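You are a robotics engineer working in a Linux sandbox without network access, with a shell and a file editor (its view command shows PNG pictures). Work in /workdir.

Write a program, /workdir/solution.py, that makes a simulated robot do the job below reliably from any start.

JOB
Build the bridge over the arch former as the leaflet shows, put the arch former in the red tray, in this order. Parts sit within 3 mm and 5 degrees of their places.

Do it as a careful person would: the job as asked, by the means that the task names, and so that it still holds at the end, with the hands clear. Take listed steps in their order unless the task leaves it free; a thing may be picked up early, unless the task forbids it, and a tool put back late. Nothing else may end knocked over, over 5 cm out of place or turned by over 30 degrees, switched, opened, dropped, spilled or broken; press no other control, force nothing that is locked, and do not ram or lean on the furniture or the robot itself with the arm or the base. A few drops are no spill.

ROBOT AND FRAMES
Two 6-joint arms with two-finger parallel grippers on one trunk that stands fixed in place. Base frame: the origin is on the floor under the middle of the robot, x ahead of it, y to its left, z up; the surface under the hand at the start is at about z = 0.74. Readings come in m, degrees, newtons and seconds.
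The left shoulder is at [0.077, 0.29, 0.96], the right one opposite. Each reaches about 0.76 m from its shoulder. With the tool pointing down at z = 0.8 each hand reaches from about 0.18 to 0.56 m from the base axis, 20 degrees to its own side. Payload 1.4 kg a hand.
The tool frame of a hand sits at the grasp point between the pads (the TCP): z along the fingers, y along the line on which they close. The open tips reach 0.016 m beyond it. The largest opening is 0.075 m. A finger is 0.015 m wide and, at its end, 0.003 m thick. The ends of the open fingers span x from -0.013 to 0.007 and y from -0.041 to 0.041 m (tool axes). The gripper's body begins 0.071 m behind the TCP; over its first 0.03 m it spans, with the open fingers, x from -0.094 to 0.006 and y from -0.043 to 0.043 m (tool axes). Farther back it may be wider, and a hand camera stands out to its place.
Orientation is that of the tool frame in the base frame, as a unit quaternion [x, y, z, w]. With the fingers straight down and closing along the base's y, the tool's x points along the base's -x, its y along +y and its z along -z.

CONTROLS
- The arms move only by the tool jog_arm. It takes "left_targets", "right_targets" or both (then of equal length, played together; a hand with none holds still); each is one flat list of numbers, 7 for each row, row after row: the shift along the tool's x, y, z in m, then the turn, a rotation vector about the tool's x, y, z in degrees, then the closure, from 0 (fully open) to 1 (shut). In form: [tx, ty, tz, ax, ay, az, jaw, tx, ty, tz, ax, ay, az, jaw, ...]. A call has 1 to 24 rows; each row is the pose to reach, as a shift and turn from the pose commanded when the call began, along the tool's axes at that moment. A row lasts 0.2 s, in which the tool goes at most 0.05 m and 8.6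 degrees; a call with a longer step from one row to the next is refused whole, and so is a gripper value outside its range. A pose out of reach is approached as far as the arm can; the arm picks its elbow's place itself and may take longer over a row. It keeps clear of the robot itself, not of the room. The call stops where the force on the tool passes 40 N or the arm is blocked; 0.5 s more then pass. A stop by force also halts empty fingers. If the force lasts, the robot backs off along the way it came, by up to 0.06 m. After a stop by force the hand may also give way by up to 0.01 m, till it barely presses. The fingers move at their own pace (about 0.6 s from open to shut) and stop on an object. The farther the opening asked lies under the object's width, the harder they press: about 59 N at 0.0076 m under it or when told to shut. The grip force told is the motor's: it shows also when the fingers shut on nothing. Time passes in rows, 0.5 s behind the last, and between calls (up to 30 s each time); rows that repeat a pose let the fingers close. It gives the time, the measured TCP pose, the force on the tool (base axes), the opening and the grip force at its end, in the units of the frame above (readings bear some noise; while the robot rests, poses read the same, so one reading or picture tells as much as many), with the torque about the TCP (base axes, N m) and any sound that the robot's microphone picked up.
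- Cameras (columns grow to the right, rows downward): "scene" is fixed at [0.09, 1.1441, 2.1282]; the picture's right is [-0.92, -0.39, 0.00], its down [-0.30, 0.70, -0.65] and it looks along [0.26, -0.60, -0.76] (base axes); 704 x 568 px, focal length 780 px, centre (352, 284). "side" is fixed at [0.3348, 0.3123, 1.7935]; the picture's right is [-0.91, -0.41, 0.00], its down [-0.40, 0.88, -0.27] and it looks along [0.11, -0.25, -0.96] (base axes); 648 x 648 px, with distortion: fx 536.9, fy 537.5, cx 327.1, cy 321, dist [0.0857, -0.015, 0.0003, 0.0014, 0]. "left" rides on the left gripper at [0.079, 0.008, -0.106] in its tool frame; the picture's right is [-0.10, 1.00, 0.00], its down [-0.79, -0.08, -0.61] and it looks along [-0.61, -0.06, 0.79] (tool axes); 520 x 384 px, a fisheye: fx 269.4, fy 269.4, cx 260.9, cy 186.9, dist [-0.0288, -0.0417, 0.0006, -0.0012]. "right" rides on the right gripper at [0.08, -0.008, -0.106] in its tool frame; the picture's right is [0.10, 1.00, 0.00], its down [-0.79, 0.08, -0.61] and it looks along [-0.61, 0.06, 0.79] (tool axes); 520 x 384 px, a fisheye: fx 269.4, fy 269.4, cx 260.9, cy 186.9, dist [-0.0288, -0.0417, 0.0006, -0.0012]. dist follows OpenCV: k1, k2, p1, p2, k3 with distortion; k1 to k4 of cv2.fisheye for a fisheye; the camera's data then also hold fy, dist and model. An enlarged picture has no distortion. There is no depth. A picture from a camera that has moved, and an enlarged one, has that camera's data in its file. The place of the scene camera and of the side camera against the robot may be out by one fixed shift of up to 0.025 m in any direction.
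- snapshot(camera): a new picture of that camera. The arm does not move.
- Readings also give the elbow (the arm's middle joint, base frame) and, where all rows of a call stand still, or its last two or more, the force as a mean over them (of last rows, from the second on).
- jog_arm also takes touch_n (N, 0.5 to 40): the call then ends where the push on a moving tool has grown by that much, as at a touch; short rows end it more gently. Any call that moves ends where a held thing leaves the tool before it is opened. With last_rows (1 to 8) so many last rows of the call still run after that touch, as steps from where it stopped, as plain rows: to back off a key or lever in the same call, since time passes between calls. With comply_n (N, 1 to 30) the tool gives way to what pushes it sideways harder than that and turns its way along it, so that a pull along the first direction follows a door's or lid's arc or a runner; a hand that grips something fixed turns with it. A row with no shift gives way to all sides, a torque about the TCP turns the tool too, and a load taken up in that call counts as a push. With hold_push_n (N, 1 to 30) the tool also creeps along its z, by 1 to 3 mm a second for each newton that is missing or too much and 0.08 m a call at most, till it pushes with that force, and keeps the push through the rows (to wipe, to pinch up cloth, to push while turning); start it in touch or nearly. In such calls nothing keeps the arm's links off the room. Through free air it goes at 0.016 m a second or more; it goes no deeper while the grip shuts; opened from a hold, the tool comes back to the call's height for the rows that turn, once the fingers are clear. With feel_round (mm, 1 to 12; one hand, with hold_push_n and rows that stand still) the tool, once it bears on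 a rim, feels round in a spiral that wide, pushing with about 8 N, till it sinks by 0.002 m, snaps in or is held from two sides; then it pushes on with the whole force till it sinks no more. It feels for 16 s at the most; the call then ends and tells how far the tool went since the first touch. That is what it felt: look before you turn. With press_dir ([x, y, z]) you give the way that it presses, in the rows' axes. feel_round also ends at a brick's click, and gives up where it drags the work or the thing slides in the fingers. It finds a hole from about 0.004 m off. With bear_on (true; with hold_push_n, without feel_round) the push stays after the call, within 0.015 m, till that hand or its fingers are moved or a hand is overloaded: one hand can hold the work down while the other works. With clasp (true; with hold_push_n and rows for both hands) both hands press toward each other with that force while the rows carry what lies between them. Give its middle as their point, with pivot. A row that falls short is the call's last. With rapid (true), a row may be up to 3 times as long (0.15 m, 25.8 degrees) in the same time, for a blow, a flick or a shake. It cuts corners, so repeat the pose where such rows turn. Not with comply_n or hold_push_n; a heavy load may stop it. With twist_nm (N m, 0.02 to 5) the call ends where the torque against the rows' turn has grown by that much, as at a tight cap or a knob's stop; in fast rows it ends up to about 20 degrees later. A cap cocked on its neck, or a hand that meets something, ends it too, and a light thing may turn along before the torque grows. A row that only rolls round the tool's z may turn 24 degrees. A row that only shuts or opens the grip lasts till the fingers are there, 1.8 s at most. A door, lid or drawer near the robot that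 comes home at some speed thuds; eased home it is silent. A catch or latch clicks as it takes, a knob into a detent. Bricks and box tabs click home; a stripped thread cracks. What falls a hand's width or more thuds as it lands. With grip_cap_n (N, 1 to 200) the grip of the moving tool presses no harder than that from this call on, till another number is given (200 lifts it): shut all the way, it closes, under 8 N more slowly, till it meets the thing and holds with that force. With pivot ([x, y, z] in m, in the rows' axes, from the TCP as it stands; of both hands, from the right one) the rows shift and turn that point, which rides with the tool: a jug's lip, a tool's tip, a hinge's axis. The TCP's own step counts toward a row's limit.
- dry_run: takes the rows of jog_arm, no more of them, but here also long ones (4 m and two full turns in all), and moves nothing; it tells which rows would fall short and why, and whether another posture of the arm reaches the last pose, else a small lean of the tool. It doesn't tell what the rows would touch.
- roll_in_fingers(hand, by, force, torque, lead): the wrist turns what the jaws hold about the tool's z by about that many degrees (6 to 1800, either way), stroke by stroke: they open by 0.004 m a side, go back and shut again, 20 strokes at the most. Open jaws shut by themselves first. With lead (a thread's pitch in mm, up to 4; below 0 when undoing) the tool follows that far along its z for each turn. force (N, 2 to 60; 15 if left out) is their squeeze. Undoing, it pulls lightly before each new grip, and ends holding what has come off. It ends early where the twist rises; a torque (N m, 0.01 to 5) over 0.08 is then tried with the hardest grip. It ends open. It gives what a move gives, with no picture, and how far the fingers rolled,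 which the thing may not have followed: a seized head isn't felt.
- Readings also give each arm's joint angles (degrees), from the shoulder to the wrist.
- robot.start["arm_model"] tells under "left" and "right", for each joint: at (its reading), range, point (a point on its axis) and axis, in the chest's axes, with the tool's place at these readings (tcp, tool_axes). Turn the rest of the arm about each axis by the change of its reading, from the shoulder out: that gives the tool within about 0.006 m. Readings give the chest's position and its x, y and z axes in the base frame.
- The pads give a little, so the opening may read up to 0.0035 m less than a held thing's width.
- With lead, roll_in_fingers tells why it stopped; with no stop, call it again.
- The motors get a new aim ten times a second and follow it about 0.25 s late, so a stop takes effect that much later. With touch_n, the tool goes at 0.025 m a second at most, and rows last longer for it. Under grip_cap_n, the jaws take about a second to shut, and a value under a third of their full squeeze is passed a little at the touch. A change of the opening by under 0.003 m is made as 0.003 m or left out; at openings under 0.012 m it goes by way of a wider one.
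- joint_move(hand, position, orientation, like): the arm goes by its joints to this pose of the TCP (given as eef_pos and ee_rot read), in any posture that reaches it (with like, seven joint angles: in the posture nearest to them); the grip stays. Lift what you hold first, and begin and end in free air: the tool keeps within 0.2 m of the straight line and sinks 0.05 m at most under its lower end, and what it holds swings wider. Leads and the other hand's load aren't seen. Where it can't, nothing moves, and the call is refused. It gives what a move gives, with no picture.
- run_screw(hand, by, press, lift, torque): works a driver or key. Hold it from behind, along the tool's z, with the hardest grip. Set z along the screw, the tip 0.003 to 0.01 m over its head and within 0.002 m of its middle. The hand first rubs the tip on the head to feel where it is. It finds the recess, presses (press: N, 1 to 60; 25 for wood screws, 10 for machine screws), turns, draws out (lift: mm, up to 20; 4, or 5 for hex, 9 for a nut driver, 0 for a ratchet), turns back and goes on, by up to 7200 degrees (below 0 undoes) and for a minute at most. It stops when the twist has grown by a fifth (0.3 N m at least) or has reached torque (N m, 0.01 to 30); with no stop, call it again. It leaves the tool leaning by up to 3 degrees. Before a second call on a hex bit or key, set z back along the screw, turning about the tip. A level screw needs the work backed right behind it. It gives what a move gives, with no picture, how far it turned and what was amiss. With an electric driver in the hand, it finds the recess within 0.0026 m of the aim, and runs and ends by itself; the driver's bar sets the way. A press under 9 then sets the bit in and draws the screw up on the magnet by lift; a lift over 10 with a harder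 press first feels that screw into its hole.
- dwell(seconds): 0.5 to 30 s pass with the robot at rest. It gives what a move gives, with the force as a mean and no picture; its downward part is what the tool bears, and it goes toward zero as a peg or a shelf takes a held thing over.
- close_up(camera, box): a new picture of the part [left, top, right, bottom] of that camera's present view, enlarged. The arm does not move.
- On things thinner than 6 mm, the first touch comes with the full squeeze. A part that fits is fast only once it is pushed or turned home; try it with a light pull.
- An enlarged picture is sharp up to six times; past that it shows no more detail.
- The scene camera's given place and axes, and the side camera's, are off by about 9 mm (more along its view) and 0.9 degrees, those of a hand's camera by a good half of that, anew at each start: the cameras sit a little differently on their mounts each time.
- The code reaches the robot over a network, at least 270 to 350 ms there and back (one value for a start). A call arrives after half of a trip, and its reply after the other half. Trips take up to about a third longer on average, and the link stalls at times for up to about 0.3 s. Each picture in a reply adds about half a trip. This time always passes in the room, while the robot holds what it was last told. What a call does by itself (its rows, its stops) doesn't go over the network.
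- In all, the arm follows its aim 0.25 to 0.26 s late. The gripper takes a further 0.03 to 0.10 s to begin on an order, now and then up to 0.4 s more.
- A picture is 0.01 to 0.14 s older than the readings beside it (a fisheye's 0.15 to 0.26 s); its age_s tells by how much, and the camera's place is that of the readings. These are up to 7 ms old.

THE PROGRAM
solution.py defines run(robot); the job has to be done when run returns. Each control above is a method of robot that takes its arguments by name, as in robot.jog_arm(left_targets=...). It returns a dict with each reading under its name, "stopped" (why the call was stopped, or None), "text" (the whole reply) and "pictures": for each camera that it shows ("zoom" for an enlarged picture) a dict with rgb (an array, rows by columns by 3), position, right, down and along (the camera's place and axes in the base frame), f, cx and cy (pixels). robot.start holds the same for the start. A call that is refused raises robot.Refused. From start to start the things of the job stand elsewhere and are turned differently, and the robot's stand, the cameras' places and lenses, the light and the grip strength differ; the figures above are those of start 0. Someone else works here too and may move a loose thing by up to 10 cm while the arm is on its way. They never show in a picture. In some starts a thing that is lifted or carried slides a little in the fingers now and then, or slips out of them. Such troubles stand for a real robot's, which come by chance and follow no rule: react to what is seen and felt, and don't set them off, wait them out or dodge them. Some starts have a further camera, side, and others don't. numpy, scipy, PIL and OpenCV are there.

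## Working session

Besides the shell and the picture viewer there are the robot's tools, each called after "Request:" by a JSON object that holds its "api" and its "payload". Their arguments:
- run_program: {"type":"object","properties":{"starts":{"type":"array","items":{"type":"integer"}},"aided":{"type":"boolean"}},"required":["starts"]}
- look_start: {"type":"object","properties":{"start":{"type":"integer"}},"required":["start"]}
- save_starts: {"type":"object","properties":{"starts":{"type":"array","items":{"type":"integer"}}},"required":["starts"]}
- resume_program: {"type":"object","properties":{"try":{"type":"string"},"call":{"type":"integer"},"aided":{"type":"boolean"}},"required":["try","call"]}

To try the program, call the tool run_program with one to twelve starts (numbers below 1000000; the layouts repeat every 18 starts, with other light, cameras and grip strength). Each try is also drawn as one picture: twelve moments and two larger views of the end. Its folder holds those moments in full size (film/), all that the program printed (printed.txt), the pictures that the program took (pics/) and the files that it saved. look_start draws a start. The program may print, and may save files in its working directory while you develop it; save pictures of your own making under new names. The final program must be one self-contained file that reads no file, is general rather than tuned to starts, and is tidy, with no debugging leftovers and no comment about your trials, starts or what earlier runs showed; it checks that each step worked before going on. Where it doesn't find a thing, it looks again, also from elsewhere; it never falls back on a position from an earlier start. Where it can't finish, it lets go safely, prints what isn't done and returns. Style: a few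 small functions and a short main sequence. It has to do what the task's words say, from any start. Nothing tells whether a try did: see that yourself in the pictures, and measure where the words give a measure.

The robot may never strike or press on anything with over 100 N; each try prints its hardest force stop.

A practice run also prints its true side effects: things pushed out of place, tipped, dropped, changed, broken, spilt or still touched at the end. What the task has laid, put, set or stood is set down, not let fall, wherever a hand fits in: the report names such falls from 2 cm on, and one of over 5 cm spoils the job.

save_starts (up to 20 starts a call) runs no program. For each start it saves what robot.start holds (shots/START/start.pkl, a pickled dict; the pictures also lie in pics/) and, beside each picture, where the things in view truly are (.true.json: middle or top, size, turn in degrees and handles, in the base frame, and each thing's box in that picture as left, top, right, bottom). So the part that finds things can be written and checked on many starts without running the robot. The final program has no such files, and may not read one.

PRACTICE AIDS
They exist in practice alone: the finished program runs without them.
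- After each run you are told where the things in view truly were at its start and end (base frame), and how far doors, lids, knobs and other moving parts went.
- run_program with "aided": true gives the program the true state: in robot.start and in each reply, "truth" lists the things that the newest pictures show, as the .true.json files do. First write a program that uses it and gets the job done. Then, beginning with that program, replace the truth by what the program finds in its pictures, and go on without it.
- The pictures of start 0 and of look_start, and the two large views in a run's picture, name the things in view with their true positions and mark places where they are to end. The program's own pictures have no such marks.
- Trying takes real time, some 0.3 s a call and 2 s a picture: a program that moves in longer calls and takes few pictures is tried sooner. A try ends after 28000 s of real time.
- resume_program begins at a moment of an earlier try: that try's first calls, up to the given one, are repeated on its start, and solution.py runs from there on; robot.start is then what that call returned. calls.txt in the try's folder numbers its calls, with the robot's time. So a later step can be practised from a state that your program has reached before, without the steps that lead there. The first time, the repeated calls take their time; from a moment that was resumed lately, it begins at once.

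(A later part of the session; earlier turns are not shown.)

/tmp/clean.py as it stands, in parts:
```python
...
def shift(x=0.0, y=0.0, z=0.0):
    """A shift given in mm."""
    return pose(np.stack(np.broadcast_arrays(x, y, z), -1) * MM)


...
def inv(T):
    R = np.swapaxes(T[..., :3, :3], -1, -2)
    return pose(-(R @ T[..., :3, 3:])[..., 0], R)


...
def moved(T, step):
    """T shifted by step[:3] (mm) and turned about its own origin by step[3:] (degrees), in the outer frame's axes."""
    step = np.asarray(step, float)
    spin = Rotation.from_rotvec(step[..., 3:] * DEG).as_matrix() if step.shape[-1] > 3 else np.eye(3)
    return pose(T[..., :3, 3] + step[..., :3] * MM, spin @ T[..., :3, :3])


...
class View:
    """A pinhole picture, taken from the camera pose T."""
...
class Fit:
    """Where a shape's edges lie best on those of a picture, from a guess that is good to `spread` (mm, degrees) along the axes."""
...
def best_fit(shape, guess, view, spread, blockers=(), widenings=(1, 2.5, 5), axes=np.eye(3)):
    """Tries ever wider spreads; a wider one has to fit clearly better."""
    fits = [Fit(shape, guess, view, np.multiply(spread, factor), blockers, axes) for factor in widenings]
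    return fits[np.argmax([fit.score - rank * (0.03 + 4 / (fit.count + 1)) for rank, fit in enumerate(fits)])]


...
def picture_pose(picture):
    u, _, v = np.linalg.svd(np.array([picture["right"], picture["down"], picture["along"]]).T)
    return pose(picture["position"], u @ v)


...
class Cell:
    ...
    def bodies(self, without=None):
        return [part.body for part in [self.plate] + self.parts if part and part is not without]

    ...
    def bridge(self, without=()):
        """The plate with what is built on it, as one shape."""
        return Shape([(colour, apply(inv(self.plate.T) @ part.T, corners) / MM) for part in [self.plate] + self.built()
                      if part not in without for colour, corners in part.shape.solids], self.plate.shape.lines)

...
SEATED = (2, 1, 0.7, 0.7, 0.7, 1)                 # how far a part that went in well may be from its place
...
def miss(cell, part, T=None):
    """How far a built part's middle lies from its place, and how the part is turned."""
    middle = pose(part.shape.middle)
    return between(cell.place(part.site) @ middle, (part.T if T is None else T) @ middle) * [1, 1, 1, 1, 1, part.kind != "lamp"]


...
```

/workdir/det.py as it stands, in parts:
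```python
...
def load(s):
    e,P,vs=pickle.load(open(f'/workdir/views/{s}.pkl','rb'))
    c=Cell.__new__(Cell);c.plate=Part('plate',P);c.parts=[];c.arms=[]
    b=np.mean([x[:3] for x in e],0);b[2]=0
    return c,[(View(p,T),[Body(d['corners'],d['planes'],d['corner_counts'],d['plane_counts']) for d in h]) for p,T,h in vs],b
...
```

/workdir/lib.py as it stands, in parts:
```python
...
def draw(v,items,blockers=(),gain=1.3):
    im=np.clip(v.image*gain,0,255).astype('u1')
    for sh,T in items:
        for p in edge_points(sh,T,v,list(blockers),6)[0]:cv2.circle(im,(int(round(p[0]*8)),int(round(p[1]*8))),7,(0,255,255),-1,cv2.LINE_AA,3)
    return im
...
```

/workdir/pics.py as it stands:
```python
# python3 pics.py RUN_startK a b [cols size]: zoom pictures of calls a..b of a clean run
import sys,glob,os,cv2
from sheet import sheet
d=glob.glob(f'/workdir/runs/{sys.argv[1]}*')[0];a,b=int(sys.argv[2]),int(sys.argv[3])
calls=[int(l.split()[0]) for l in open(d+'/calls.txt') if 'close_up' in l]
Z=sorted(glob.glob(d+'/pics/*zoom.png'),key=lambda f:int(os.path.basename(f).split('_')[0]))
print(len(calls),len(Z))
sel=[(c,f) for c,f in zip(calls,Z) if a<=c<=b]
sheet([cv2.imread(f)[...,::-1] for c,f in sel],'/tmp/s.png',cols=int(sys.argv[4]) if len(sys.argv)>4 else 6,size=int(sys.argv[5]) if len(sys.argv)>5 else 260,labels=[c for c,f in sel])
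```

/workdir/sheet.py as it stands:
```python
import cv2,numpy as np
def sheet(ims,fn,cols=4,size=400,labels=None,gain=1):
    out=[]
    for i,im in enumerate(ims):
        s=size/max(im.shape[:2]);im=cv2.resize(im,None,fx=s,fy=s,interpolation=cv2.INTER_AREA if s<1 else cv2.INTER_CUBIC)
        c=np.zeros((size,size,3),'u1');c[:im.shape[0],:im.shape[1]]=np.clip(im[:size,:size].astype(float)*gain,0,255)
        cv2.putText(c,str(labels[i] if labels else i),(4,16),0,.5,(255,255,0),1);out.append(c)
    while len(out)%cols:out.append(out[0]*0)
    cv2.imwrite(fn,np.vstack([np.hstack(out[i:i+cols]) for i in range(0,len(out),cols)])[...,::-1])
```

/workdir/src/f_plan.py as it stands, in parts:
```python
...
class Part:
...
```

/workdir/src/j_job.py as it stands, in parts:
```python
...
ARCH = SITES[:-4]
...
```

```bash
cd /workdir && sed -n 58,258p src/d_arm.py
```

```text
    return np.linalg.solve(J @ np.swapaxes(J, -1, -2) + 1e-4 * np.eye(6), J[..., :3] @ step[..., None] * MM)[..., 0] / DEG


def picture_pose(picture):
    u, _, v = np.linalg.svd(np.array([picture["right"], picture["down"], picture["along"]]).T)
    return pose(picture["position"], u @ v)


class Arm:
    """One arm. It learns how far its tool and camera truly lie from the readings, and is steered in true poses."""

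    # The errors: shift of the base (mm), joint offsets (degrees), joint sag (degrees per N m), step of the camera on its mount.
    BASE, OFFSET, SAG, MOUNT = slice(0, 3), slice(3, 9), slice(9, 15), slice(15, 21)
    USUAL = np.r_[[0] * 9, 0, 0.05, 0.1, 0.5, 0.5, 0, [0] * 6]
    DOUBT = np.array([40, 40, 2, 1.5, 1.5, 1.5, 4, 4, 4, 0.01, 0.1, 0.15, 0.3, 0.4, 0.1, 6, 6, 6, 0.7, 0.7, 0.7])
    DRIFT = np.r_[[0.3] * 3, [0.03] * 6, [0] * 12]

    def __init__(self, robot, name):
        self.robot, self.name, self.side = robot, name, 1 if name == "left" else -1
        self.errors, self.covariance = self.USUAL.copy(), np.diag(self.DOUBT ** 2)
        self.lens = robot.start["pictures"][name]
        self.part, self.held = None, None            # what it holds, and that part's pose in the tool frame
        self.failed = []                             # tool poses at which a grasp went wrong
        self.take(robot.dwell(seconds=0.5))
        self.aim, self.opening = self.read, OPEN
        self.given_mount = inv(self.read) @ picture_pose(robot.snapshot(camera=name)["pictures"][name])

    def take(self, reply):
        self.read = pose(reply[self.name + "_eef_pos"], Rotation.from_quat(reply[self.name + "_ee_rot"]).as_matrix())
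        self.width = reply[self.name + "_grip_width"] / MM
        if self.part:
            self.part.T = self.tool @ self.held

    def bent(self, q, errors):
        return q + errors[..., self.OFFSET] + errors[..., self.SAG] * weight_torques(self.side, q)

    def trim(self, errors):
        """The shift in mm by which the joints make up for their offsets, so that the fingertips read true straight ahead."""
        return between(frames(self.side, self.bent(AHEAD, errors))[-1], frames(self.side, AHEAD)[-1])[..., :3]

    def true_pose(self, read, errors):
        q = joint_angles(self.side, read)[0]
        true = self.bent(q, errors)
        true += joint_step(self.side, true, self.trim(errors))
        return moved(read @ inv(frames(self.side, q)[-1]) @ frames(self.side, true)[-1], errors[..., self.BASE])

    @property
    def tool(self):
        return self.true_pose(self.read, self.errors)

    @property
    def mount(self):
        return moved(self.given_mount, self.errors[self.MOUNT])

    def stretch(self, T):
        """For true poses: the joint readings but for the sag, the true joint angles, and the mm left to the end of reach.

        Near full stretch the elbow cannot make up the trim, and the force reading runs wild.
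        """
        true, true_short = joint_angles(self.side, moved(T, -self.errors[self.BASE]))
        q, short = joint_angles(self.side, moved(T, -self.errors[self.BASE] - self.trim(self.errors)))
        outward = short - true_short
        least = np.maximum(6, abs(outward) / 2 + 1)
        spare = true_short - (2 * least - outward) ** 2 / (4 * least)
        true_short = true_short - np.minimum(spare, 0)
        short = (true_short + outward + np.sqrt(np.maximum(true_short * (true_short + 2 * outward), 0))) / 2
        elbow = FOREARM_BEND + 2 * np.arccos(1 - short / (UPPER_ARM + FOREARM)) / DEG
        q[..., 1:4] += (elbow - q[..., 2])[..., None] * [-0.49, 1, -0.51]
        return q - self.errors[self.OFFSET], true, spare

    def room(self, T):
        """How many degrees or mm the true poses T leave to the joints' limits and to the end of reach."""
        *q, spare = self.stretch(T)
        inside = np.minimum(np.array(q) - LIMITS[:, 0] + [0, 0, 99, 0, 0, 0], LIMITS[:, 1] - np.array(q))
        return np.minimum(spare, inside.min((0, -1)) - 1)

    def effort(self, T, least=2):
        """How awkward it is to work at the true poses T; endless where they leave less than the least room."""
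        room = np.minimum(self.room(T), self.room(shift(z=20) @ T) + 1)
        cost = 0.3 * np.clip(9 - room, 0, None) + 2 * (1 + T[:, 2, 2]) + 3 * np.clip(-T[:, 2, 0], 0, None) ** 2
        cost += 0.5 * np.clip(5 - self.trunk_room(T), 0, None)
        for failed in self.failed:
            cost += 8 * (abs(T - failed) < [0.3, 0.3, 0.3, 20 * MM]).all((1, 2))
        return np.where(room > least, cost, np.inf)

    def joints(self, T):
        """The joint readings that put the tool truly at T, or as near as they can."""
        aim = T
        for _ in range(3):
            q = self.stretch(aim)[0]
            q = np.clip(q - self.errors[self.SAG] * weight_torques(self.side, q), *LIMITS.T)
            aim = moved(aim, between(self.true_pose(frames(self.side, q)[-1], self.errors), T)[..., :3].clip(-4, 4))
        return q

    def learn(self, predict, fit):
        """Kalman update of the errors from a fit; predict tells for given errors where its shape should have shown."""
        noise = np.linalg.inv(fit.information + np.eye(6) * 1e-4) + np.diag([0.2, 0.2, 0.2, 0.05, 0.05, 0.05]) ** 2
        errors, self.covariance = self.errors, self.covariance + np.diag(self.DRIFT ** 2)
        for _ in range(3):
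            steps = between(fit.T, predict(errors + np.vstack([np.zeros(21), np.eye(21) * 0.01])))
            H = (steps[1:] - steps[0]).T / 0.01
            play = H[:, self.OFFSET] * 0.1
            gain = self.covariance @ H.T @ np.linalg.inv(H @ self.covariance @ H.T + noise + play @ play.T)
            errors = self.errors + gain @ (H @ (errors - self.errors) - steps[0])
        self.errors, self.covariance = errors, self.covariance - gain @ H @ self.covariance

    def learn_landmark(self, T, fit):
        read = self.read
        self.learn(lambda e: fit.view.T @ inv(self.true_pose(read, e) @ moved(self.given_mount, e[:, self.MOUNT])) @ T, fit)

    def learn_mount(self, fit):
        self.learn(lambda e: fit.view.T @ inv(moved(self.given_mount, e[:, self.MOUNT])), fit)

    def body(self, T, width, load=()):
        """The hand at the pose T, with what it carries (bodies in the tool frame)."""
        pitch = frames(self.side, joint_angles(self.side, T)[0])[3] @ shift(z=-74)
        return Body.joined([Body.joined([*fingers(width), PALM, CAMERA, *load]).at(T), WRIST.at(pitch)])

    def trunk_room(self, T):
        """How many mm the hand's camera and its body stay beyond the zone round the trunk that the robot keeps free."""
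        ahead = apply(T, np.array([[120, 0, -140], [-20, 0, -60]]) * MM)[..., 0] / MM - self.errors[0] - self.trim(self.errors)[0]
        return (ahead - [135, 240]).min(-1)

    def blockers(self):
        return [body.at(self.tool) for body in fingers(self.width) + [PALM]]

    def look(self, points, border=12):
        """An enlarged picture of the points."""
        lens = self.lens
        K = np.array([[lens["f"], 0, lens["cx"]], [0, lens["fy"], lens["cy"]], [0, 0, 1]])
        seen = apply(inv(self.tool @ self.mount), points)
        seen[:, 2] = np.maximum(seen[:, 2], MM)
        pixels = cv2.fisheye.projectPoints(seen[None], np.zeros(3), np.zeros(3), K, np.array(lens["dist"]))[0][0]
        frame = np.array([lens["cx"], lens["cy"]]) + np.array([[-180], [180]])
        low, high = np.clip([pixels.min(0) - border, pixels.max(0) + border], *frame)
        half = max((high - low).max() / 2, 45)
        middle = np.clip((low + high) / 2, frame[0] + half, frame[1] - half)
        part = np.r_[middle - half, middle + half].round().astype(int).tolist()
        for _ in range(4):       # a picture lags behind its readings, so it only counts once the arm is at rest
            picture = self.robot.close_up(camera=self.name, box=part)["pictures"]["zoom"]
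            before, self.read = self.read, picture_pose(picture) @ inv(self.given_mount)
            if max(apart(before, self.read) * np.array([1, 3])) < 0.8:
                break
            trace("restless", between(before, self.read))
        return View(picture, self.tool @ self.mount)

    def play(self, poses, openings, touching=False, **options):
        """Sends poses (as read) and openings (mm) as rows.

        Rows count from the commanded pose, which the robot does not tell: `aim` tracks it, and in free air the readings correct it.
        """
        openings = np.broadcast_to(openings, len(poses))
        for first in range(0, len(poses), 24):
            part = slice(first, first + 24)
            steps = between(np.eye(4), inv(self.aim) @ poses[part]) * [MM, MM, MM, 1, 1, 1]
            rows = np.column_stack([steps, np.clip(1 - openings[part] / OPEN, 0, 1)])
            reply = self.robot.jog_arm(**{self.name + "_targets": rows.ravel().tolist()}, **options)
            self.take(reply)
            self.aim, self.opening = poses[part][-1], openings[part][-1]
            if reply["stopped"] or "out of reach" in reply["text"]:
                self.aim = self.read
                if "left the tool" in reply["text"]:
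                    self.part = None
                raise Trouble(f"the {self.name} arm did not get there: {reply['stopped'] or 'out of reach'}")
        lag = between(self.aim, self.read)
        if not touching:
            if max(abs(lag * [1, 1, 1, 3, 3, 3])) > 2:
                trace("LAG", lag, len(poses), joint_angles(self.side, self.aim)[0].round())
            self.aim = moved(self.aim, lag / 2)

    def follow(self, waypoints, pace=44.0, **options):
        """Goes by the joints through the waypoints (joint angles), at most `pace` mm a row, and eases in and out."""
        path = [joint_angles(self.side, self.aim)[0], *waypoints]
        fine = np.vstack([path[0]] + [np.linspace(a, b, 41)[1:] for a, b in zip(path, path[1:])])
        T = frames(self.side, fine)[-1]
        distance, angle = apart(T[:-1], T[1:])
        rows = np.max([distance / pace, angle / min(7.5, pace / 2), abs(np.diff(fine, axis=0)).max(1) / min(8, pace)], 0)
        way = np.r_[0, np.cumsum(rows + 1e-6)]
        speed = np.minimum(np.arange(1, way[-1] + 4.5), np.arange(1, way[-1] + 4.5)[::-1] * 0.75 - 0.75).clip(0, 3)
        marks = np.cumsum(np.r_[speed, 0, 0]) / speed.sum() * way[-1]
        q = np.column_stack([np.interp(marks, way, joint) for joint in fine.T])
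        self.play(frames(self.side, q)[-1], self.opening, **options)

    def move(self, T, pace=10.0, **options):
        """Goes straight to the true pose T."""
        here = self.true_pose(self.aim, self.errors)
        self.follow(self.joints(moved(here, np.outer(np.arange(1, 7) / 6, between(here, T)))), pace, **options)

    def settle(self, T, axes=(1, 1, 1)):
        """Goes to T and makes up, along the given axes, for what the joints' friction leaves it short."""
        lag = np.zeros(3)
        for _ in range(3):
            self.aim = moved(self.aim, 0.6 * lag.clip(-2.5, 2.5))
            self.move(T, pace=2.5, touching=True)
            lag = between(self.aim, self.read)[:3] * axes
            trace("  settle", lag)
            if np.linalg.norm(lag * [1, 1, 0.4]) < 0.7:
                break

    def grip(self, opening, rows=1, **options):
        self.play(np.repeat(self.aim[None], rows, 0), np.linspace(self.opening, opening, rows + 1)[1:], **options)
```

```bash
cd /workdir && cat src/f_plan.py
```

```text
# ---------------------------------------------------------------- ways to hold, lay down and fit the parts

class Part:
    def __init__(self, kind, T):
        self.kind, self.shape, self.T = kind, SHAPES[kind], T
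        self.site, self.touch_ups = None, 0          # its place on the plate once it is built in; how often it was set right

    @property
    def body(self):
        return self.shape.body.at(self.T)

    @property
    def middle(self):
        return apply(self.T, self.shape.middle)


# Pairs of faces to grip: the closing axis, the width, the points for the fingertips, and a cost.
GRIPS = {
    "former": [(Y, 22, [(-42, 0, 11), (-60, 0, 11), (-72, 0, 11)], 1), (X, 40, [(0, 0, 40), (0, 28, 30), (0, -28, 30)], 0)],
    "abutment": [(X, 44, [(0, 3, 19), (0, 12, 24)], 0), (Y, 65.4, [(0, 0, 15)], 5), (Z, 39.2, [(0, 0, 19.6)], 3)],
    "stone": [(X, 44, [(0, 0, 11), (0, 0, 15)], 0), (Z, 26, [(0, 0, 13), (8, 0, 13)], 2), (Y, 31, [(0, 0, 18), (0, 0, 22)], 4)],
    "pier": [(X, 44, [(0, 0, 32), (0, 0, 42)], 0.5), (Y, 25.8, [(0, 0, 30), (0, 0, 42)], 0)],
    "deck": [(X, 50, [(0, y, z) for y in (-90, -60, -30, 30, 60, 90) for z in (4, 7)], 0)],
    "lamp": [(X, 14, [(0, 0, 45)], 0), (X, 18, [(0, 0, 5)], 3)],
}
# The ways a part can lie, as the direction in its own frame that points down.
RESTS = {
    "former": [-Z, X],
    "abutment": [-Z, X, -X, Y, -Y, (0, -0.45, 0.89), (0, -0.29, 0.96)],
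    "stone": [-Z, Z, (0, 0.986, -0.168), X],
    "pier": [-Z, X, Y],
    "deck": [-Z],
    "lamp": [-Z, (1, 0, 0.035)],
    "tray": [-Z],
    "plate": [-Z],
}
GRIPS["keystone"], RESTS["keystone"] = GRIPS["stone"], RESTS["stone"]
SPARE = 16.0                     # how much wider than a part the fingers open round it


def symmetries(kind):
    return turn(Z, np.arange(0, 360, {"former": 360, "abutment": 360, "lamp": 22.5}.get(kind, 180)))


def resting(kind, down):
    """The pose of a part that lies with this direction down, its middle over the origin."""
    T = pose(rotation=Rotation.align_vectors([-Z], [down])[0].as_matrix())
    x, y, _ = apply(T, SHAPES[kind].middle)
    return pose((-x, -y, -apply(T, SHAPES[kind].body.corners)[:, 2].min())) @ T


@functools.cache
def grasps(kind):
    """Tool poses in a part's frame, with their widths and costs."""
    found = []
    for axis, width, points, cost in GRIPS[kind]:
        onto = turn(Z, 90) if axis is X else turn(X, 90) if axis is Z else np.eye(4)
        for point, lean, flip in itertools.product(points, range(0, 360, 6), (0, 180)):
            G = shift(*point) @ onto @ turn(Y, lean) @ turn(Z, flip) @ DOWN @ shift(2, 0, -16)
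            hand = Body.joined(fingers(width + 6) + [PALM, CAMERA]).at(G)
            if hand.gap(SHAPES[kind].body) > 0.9:
                off_middle = np.linalg.norm(np.cross(axis, shift(*point)[:3, 3] - SHAPES[kind].middle)) / MM
                found.append((G, width, cost + off_middle / 30))
    return tuple(map(np.array, zip(*found)))


def upward(T):
    """The direction in which the open fingers of a hand at T slide off a part."""
    return unit(Z - T[2, 1] * T[:3, 1])


def tipped(T, degrees):
    """A part of the bridge, tipped towards the robot about its near edge."""
    return pivoted(T, T[:3, 3] - 22 * MM * X, Y, -degrees)


def on_bridge(part):
    return part.body.corners[:, 2].min() > PLATE_Z + 15 * MM


def twisted(part, degrees):
    """The pose that a part takes when fingers that close askew square it up: on the bridge it tips, elsewhere it turns."""
    if on_bridge(part):
        return tipped(part.T, abs(degrees))
    return pivoted(part.T, part.middle, Z, degrees)


class Move:
    """A part taken up with one grasp (its index among `grasps`) and put down at `goal`."""

    def __init__(self, arm, part, twist, symmetry, index):
        self.arm, self.part, self.twist, self.symmetry = arm, part, twist, symmetry
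        self.grasp, self.width = grasps(part.kind)[0][index], grasps(part.kind)[1][index]
        self.opening = OPEN if twist else min(OPEN, self.width + SPARE)
        self.goal, self.last, self.in_the_way, self.hands = None, False, [], []

    @property
    def tool(self):
        return twisted(self.part, self.twist) @ self.symmetry @ self.grasp


class Planner:
    """Finds the cheapest way from some parts to some goals, over regrasps on the table where no single grasp does it."""

    HAND_CORNERS = np.vstack([b.corners for b in fingers(50) + [PALM, CAMERA]])
    REGRASP, CLEARING = 10.0, 25.0

    def __init__(self, arms, fixed, loose):
        self.arms, self.loose = arms, loose
        bodies = [fixed] + [part.body for part in loose]
        self.obstacles = Body.joined(bodies)
        self.first_solid = np.cumsum([0] + [len(b.corner_counts) for b in bodies[:-1]])

    def reach_costs(self, kind, poses):
        """For each pose of the part, the cost of each arm's grasps as far as reach and the table's top decide it."""
        G, _, base = grasps(kind)
        up = np.einsum("ni,gij->ngj", poses[:, 2], G)
        lowest = functools.reduce(np.minimum, (up[..., :3] @ corner for corner in self.HAND_CORNERS)) + up[..., 3]
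        n, g = np.nonzero((lowest > TABLE_Z + MM) & (up[..., 2] < 0.1) & (abs(up[..., 1]) < 0.4))
        T = poses[n] @ G[g]
        costs = np.full((len(poses), len(self.arms), len(G)), np.inf)
        for a, arm in enumerate(self.arms):
            costs[n, a, g] = base[g] + arm.effort(T)
        return costs.reshape(len(poses), -1)

    def crowding(self, hand, part):
        """The cost of the hand being where it is, and the loose parts that would have to go first."""
        gaps = np.minimum.reduceat(hand.gaps(self.obstacles), self.first_solid)
        others = [(gap, other) for gap, other in zip(gaps[1:], self.loose) if other is not part]
        in_the_way = [other for gap, other in others if gap < 3]
        tightest = min([gaps[0] + 3] + [gap for gap, _ in others if gap >= 3])
        return np.inf if gaps[0] < 1 else 0.6 * max(0, 9 - tightest) + self.CLEARING * len(in_the_way), in_the_way

    def first_move(self, parts, goals, goal_costs, stages, twists=(0,)):
        kind = parts[0].kind
        G, widths, _ = grasps(kind)
        starts = list(itertools.product(parts, twists, symmetries(kind)))
        poses = np.concatenate([[twisted(part, twist) @ S for part, twist, S in starts], goals, stages])
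        costs = self.reach_costs(kind, poses)
        at_start, at_goal, at_stage = np.split(costs, np.cumsum([len(starts), len(goals)]))
        at_start += np.array([[abs(twist)] for _, twist, _ in starts])
        at_goal += goal_costs[:, None]
        checked = {}
        while way := self.cheapest(at_start, at_goal, at_stage):
            (start, k), (goal, _) = way[:2]
            move = Move(self.arms[k // len(G)], *starts[start], k % len(G))
            if all(key in checked for key in way):
                move.goal, move.last = poses[goal], len(way) == 2
                move.hands = [checked[key][0] for key in way]
                move.in_the_way = [other for key in way for other in checked[key][1]]
                return move
            for node, k in set(way) - set(checked):
                arm, g = self.arms[k // len(G)], k % len(G)
                opening = move.opening if node == start else min(OPEN, widths[g] + SPARE)
                hand = arm.body(poses[node] @ G[g], [widths[g], opening])
                extra, in_the_way = self.crowding(hand, move.part)
                if node == start and move.twist and arm.body(move.tool, OPEN).gap(move.part.body) < 2:
                    extra = np.inf
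                costs[node, k] += extra
                checked[node, k] = hand, in_the_way

    def cheapest(self, at_start, at_goal, at_stage):
        """The (pose, grasp) pairs at which the part is taken up and put down on the cheapest way."""
        holding, lying = [at_goal.min(0)], []
        for _ in range(3 if len(at_stage) else 0):
            if (at_start + holding[-1]).min() < self.REGRASP * len(holding):
                break
            lying.append(self.REGRASP + (at_stage + holding[-1]).min(1))
            holding.append((at_stage + lying[-1][:, None]).min(0))
        totals = np.array([at_start + h for h in holding])
        if not np.isfinite(totals.min()):
            return None
        regrasps, start, k = np.unravel_index(totals.argmin(), totals.shape)
        way = [(start, k)]
        for level in reversed(range(regrasps)):
            stage = (at_stage[:, k] + lying[level]).argmin()
            node = len(at_start) + len(at_goal) + stage
            way.append((node, k))
            k = (at_stage[stage] + holding[level]).argmin()
            way.append((node, k))
        return way + [(len(at_start) + at_goal[:, k].argmin(), k)]
```

```bash
cd /workdir && cat > clean204.py <<'EOF'
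import sys,glob
from lib import *
d=glob.glob('/workdir/runs/034_start204')[0]
calls=[int(l.split()[0]) for l in open(d+'/calls.txt') if 'close_up' in l]
Zs=dict(zip(calls,sorted(glob.glob(d+'/pics/*zoom.png'),key=lambda f:int(os.path.basename(f).split('_')[0]))))
P=shift(630,50,756)
def view(c):
    j=json.load(open(Zs[c][:-3]+'json'));j['rgb']=cv2.imread(Zs[c])[...,::-1];return View(j,picture_pose(j))
cell=Cell.__new__(Cell);cell.plate=Part('plate',P);cell.parts=[]
for s in ARCH:
    p=Part(s.kind,P@s.T);p.site=s;cell.parts.append(p)
key=cell.parts[9]
for r,x in((3,1),(4,1),(5,0),(6,1),(7,1),(8,3)):cell.parts[r].T=shift(x)@cell.parts[r].T
def locate(v):
    sh=cell.bridge([key]);best=None;rng=np.random.default_rng(0);T0=v.T
    for k in range(14):
        v.T=moved(T0,rng.normal(size=6)*[8,8,8,2.5,2.5,2.5]*(k>0))
        f=Fit(sh,P,v,(8,2),[key.body]);f=Fit(sh,f.T,v,(3,1),[key.body])
        if best is None or f.score*f.count**.3>best[0]:best=(f.score*f.count**.3,P@inv(f.T)@v.T,f.score)
    v.T=best[1];return best[2]
if __name__=='__main__':
  ims=[];L=[]
  for c in map(int,sys.argv[1:]):
    v=view(c);s=locate(v);bl=cell.bodies(without=key)
    out=[]
    for x0 in (0,6):
      for w in(1,3,8):
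        f=Fit(key.shape,shift(x0)@key.T,v,np.multiply(SEATED,w),bl);out.append(f'   x0={x0} w={w} {f.score:.2f} {f.count} {miss(cell,key,f.T)}')
    f=best_fit(key.shape,key.T,v,SEATED,bl,(1,3,8))
    print(c,f'bridge {s:.2f} best {f.score:.2f}',miss(cell,key,f.T));print('\n'.join(out))
    ims.append(draw(v,[(key.shape,f.T)],bl));L.append(c)
  sheet(ims,'/tmp/s.png',cols=4,size=480,labels=L)
EOF
export OMP_NUM_THREADS=1 OPENBLAS_NUM_THREADS=1; python3 clean204.py 430 433 435 437 439 547 550 552
```

```text
430 bridge 0.58 best 0.51 [ 0.59 -0.04  0.26 -0.08  0.03  0.16]
   x0=0 w=1 0.51 116 [ 0.59 -0.04  0.26 -0.08  0.03  0.16]
   x0=0 w=3 0.55 118 [ 0.16 -1.06  1.19 -0.12 -1.56 -1.6 ]
   x0=0 w=8 0.61 106 [-2.4   5.82  5.99 -1.71 -1.74  2.43]
   x0=6 w=1 0.28 94 [ 6.39 -0.13  0.09  0.03  0.07  0.05]
   x0=6 w=3 0.52 120 [-0.45  0.31  0.81 -0.63 -0.89  1.05]
   x0=6 w=8 0.80 96 [ 0.35 -0.33  1.75 -0.49 -5.13  0.72]
433 bridge 0.43 best 0.70 [-1.54 -0.12  1.67 -0.18  0.63  1.  ]
   x0=0 w=1 0.61 119 [ 1.34 -0.11  0.31 -0.06 -0.05  0.14]
   x0=0 w=3 0.70 123 [-1.54 -0.12  1.67 -0.18  0.63  1.  ]
   x0=0 w=8 0.76 107 [ 3.55  0.2   1.67  0.36 -5.41  0.61]
   x0=6 w=1 0.50 107 [ 2.96 -0.08 -0.38 -0.04 -0.41 -0.03]
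   x0=6 w=3 0.65 122 [-0.8  -0.12  1.36 -0.22  0.34  0.94]
   x0=6 w=8 0.76 107 [ 3.84  0.19  1.52  0.31 -5.48  0.56]
435 bridge 0.45 best 0.72 [-1.87 -0.18  1.52 -0.08  0.67  1.  ]
   x0=0 w=1 0.60 119 [ 1.26 -0.17  0.38 -0.03 -0.02  0.19]
   x0=0 w=3 0.72 121 [-1.87 -0.18  1.52 -0.08  0.67  1.  ]
   x0=0 w=8 0.72 124 [-4.53 -0.43  5.34  0.14 -4.14  0.48]
   x0=6 w=1 0.50 107 [ 3.41 -0.11 -0.38  0.03 -0.4  -0.08]
   x0=6 w=3 0.66 119 [ 1.18 -0.11  0.75 -0.04 -0.78  0.51]
   x0=6 w=8 0.72 124 [-4.44 -0.43  5.29  0.13 -4.16  0.47]
437 bridge 0.48 best 0.76 [ 2.78 -0.62  1.7  -0.97 -4.68 -0.25]
   x0=0 w=1 0.42 116 [ 1.   -0.27  0.29 -0.02  0.28  0.17]
   x0=0 w=3 0.63 117 [ 2.89 -0.58  1.81 -0.71 -1.96 -0.99]
   x0=0 w=8 0.76 116 [ 2.78 -0.62  1.7  -0.97 -4.68 -0.25]
   x0=6 w=1 0.40 98 [ 5.79 -0.33  0.14  0.03  0.03  0.15]
   x0=6 w=3 0.62 117 [ 3.16 -0.89  1.49 -0.77 -2.02 -1.04]
   x0=6 w=8 0.77 112 [ 2.87 -0.68  1.63 -0.95 -4.73 -0.1 ]
439 bridge 0.57 best 0.76 [-0.29  0.22  2.36 -0.86 -4.37  0.46]
   x0=0 w=1 0.54 78 [-0.61 -0.13 -0.02  0.05 -0.05 -0.14]
   x0=0 w=3 0.56 79 [ 1.31 -0.35  1.05 -0.59 -0.3  -0.42]
   x0=0 w=8 0.76 80 [-0.29  0.22  2.36 -0.86 -4.37  0.46]
   x0=6 w=1 0.52 71 [ 5.05 -0.47 -0.03 -0.02  0.02  0.21]
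   x0=6 w=3 0.54 79 [ 2.03 -0.58  0.61 -0.6  -0.54 -0.38]
   x0=6 w=8 0.74 79 [ 0.5  -0.1   1.81 -0.95 -4.58  0.39]
547 bridge 0.49 best 0.72 [3.5  0.09 0.64 0.05 0.26 0.07]
   x0=0 w=1 0.72 119 [3.5  0.09 0.64 0.05 0.26 0.07]
   x0=0 w=3 0.75 119 [4.05 0.12 0.44 0.2  0.2  0.32]
   x0=0 w=8 0.75 119 [4.45 0.14 0.24 0.27 0.12 0.45]
   x0=6 w=1 0.74 119 [ 5.2   0.05 -0.11 -0.01 -0.02  0.31]
   x0=6 w=3 0.75 119 [4.89 0.09 0.02 0.06 0.06 0.47]
   x0=6 w=8 0.75 119 [4.68 0.12 0.13 0.22 0.08 0.48]
550 bridge 0.49 best 0.73 [ 4.01  0.1   0.79 -0.17  0.47  0.32]
   x0=0 w=1 0.60 116 [2.91 0.12 0.71 0.03 0.08 0.08]
   x0=0 w=3 0.73 115 [ 4.01  0.1   0.79 -0.17  0.47  0.32]
   x0=0 w=8 0.73 115 [ 5.24  0.05  0.35 -0.45  0.36  0.53]
   x0=6 w=1 0.72 115 [ 6.05  0.1   0.05 -0.06  0.11  0.28]
   x0=6 w=3 0.73 115 [ 5.91  0.07  0.11 -0.3   0.23  0.55]
   x0=6 w=8 0.73 115 [ 5.75  0.03  0.17 -0.53  0.29  0.58]
552 bridge 0.56 best 0.88 [ 5.57  0.09  0.01  0.33 -0.04  0.16]
   x0=0 w=1 0.52 115 [ 1.15  0.03  0.08  0.07  0.07 -0.11]
   x0=0 w=3 0.88 66 [ 5.57  0.09  0.01  0.33 -0.04  0.16]
   x0=0 w=8 0.90 56 [5.22 0.1  0.21 0.05 0.06 0.15]
   x0=6 w=1 0.83 100 [ 5.85 -0.14 -0.12  0.08 -0.07  0.04]
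   x0=6 w=3 0.90 56 [ 5.59 -0.12 -0.05  0.06 -0.03  0.16]
   x0=6 w=8 0.90 59 [ 6.18 -0.46 -0.49  0.16 -0.24  0.3 ]
```

View /tmp/s.png

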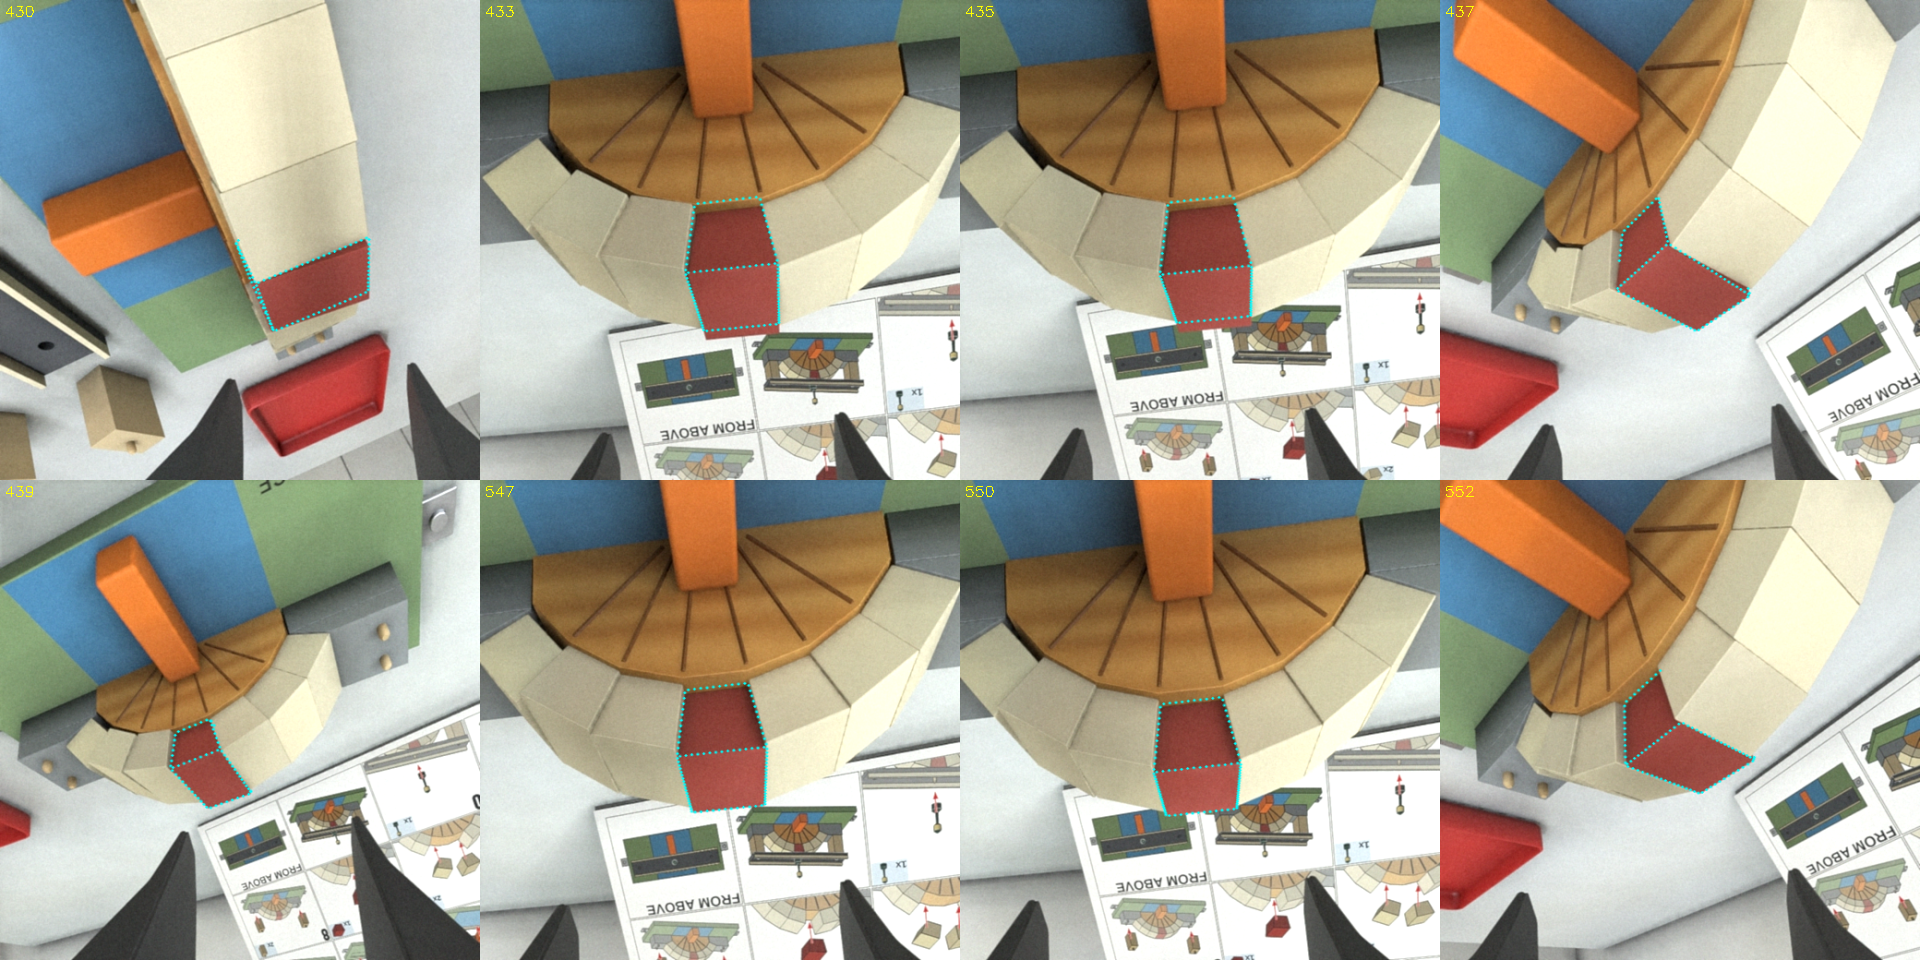

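```bash
cd /workdir && python3 pics.py 034_start204 520 536 3 520 && cp /tmp/s.png /tmp/s1.png && python3 pics.py 034_start204 554 660 10 180; awk '$1>=553 && $1<660' runs/034_start204/calls.txt | awk '{printf "%s:%s:%s ", $1,int($2),substr($4,1,1)}'
```

```text
388 388
388 388
553:1284:c 554:1290:j 555:1296:j 556:1296:c 557:1303:j 558:1308:j 559:1308:c 560:1312:j 561:1312:c 562:1316:j 563:1317:c 564:1317:c 565:1323:j 566:1329:j 567:1329:c 568:1332:j 569:1333:c 570:1337:j 571:1337:c 572:1343:j 573:1347:j 574:1348:c 575:1351:j 576:1351:c 577:1355:j 578:1356:c 579:1359:j 580:1359:c 581:1363:j 582:1368:j 583:1368:c 584:1371:j 585:1371:c 586:1375:j 587:1376:c 588:1379:j 589:1380:c 590:1383:j 591:1403:j 592:1404:j 593:1407:j 594:1408:j 595:1414:j 596:1414:c 597:1420:j 598:1425:j 599:1426:c 600:1427:c 601:1430:j 602:1430:c 603:1433:j 604:1434:c 605:1438:j 606:1438:c 607:1445:j 608:1449:j 609:1449:c 610:1452:j 611:1453:c 612:1456:j 613:1457:c 614:1460:j 615:1460:c 616:1464:j 617:1468:j 618:1469:c 619:1472:j 620:1473:c 621:1476:j 622:1477:c 623:1480:j 624:1481:c 625:1484:j 626:1506:j 627:1507:c 628:1511:j 629:1512:c 630:1516:j 631:1517:c 632:1521:j 633:1522:c 634:1527:j 635:1527:c 636:1533:j 637:1533:c 638:1534:c 639:1539:j 640:1544:j 641:1545:c 642:1549:j 643:1550:c 644:1554:j 645:1554:c 646:1559:j 647:1559:c 648:1564:j 649:1565:c 650:1565:c 651:1571:j 652:1571:c 653:1576:j 654:1609:j 655:1610:j 656:1614:j 657:1615:j 658:1620:j 659:1620:c 
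```

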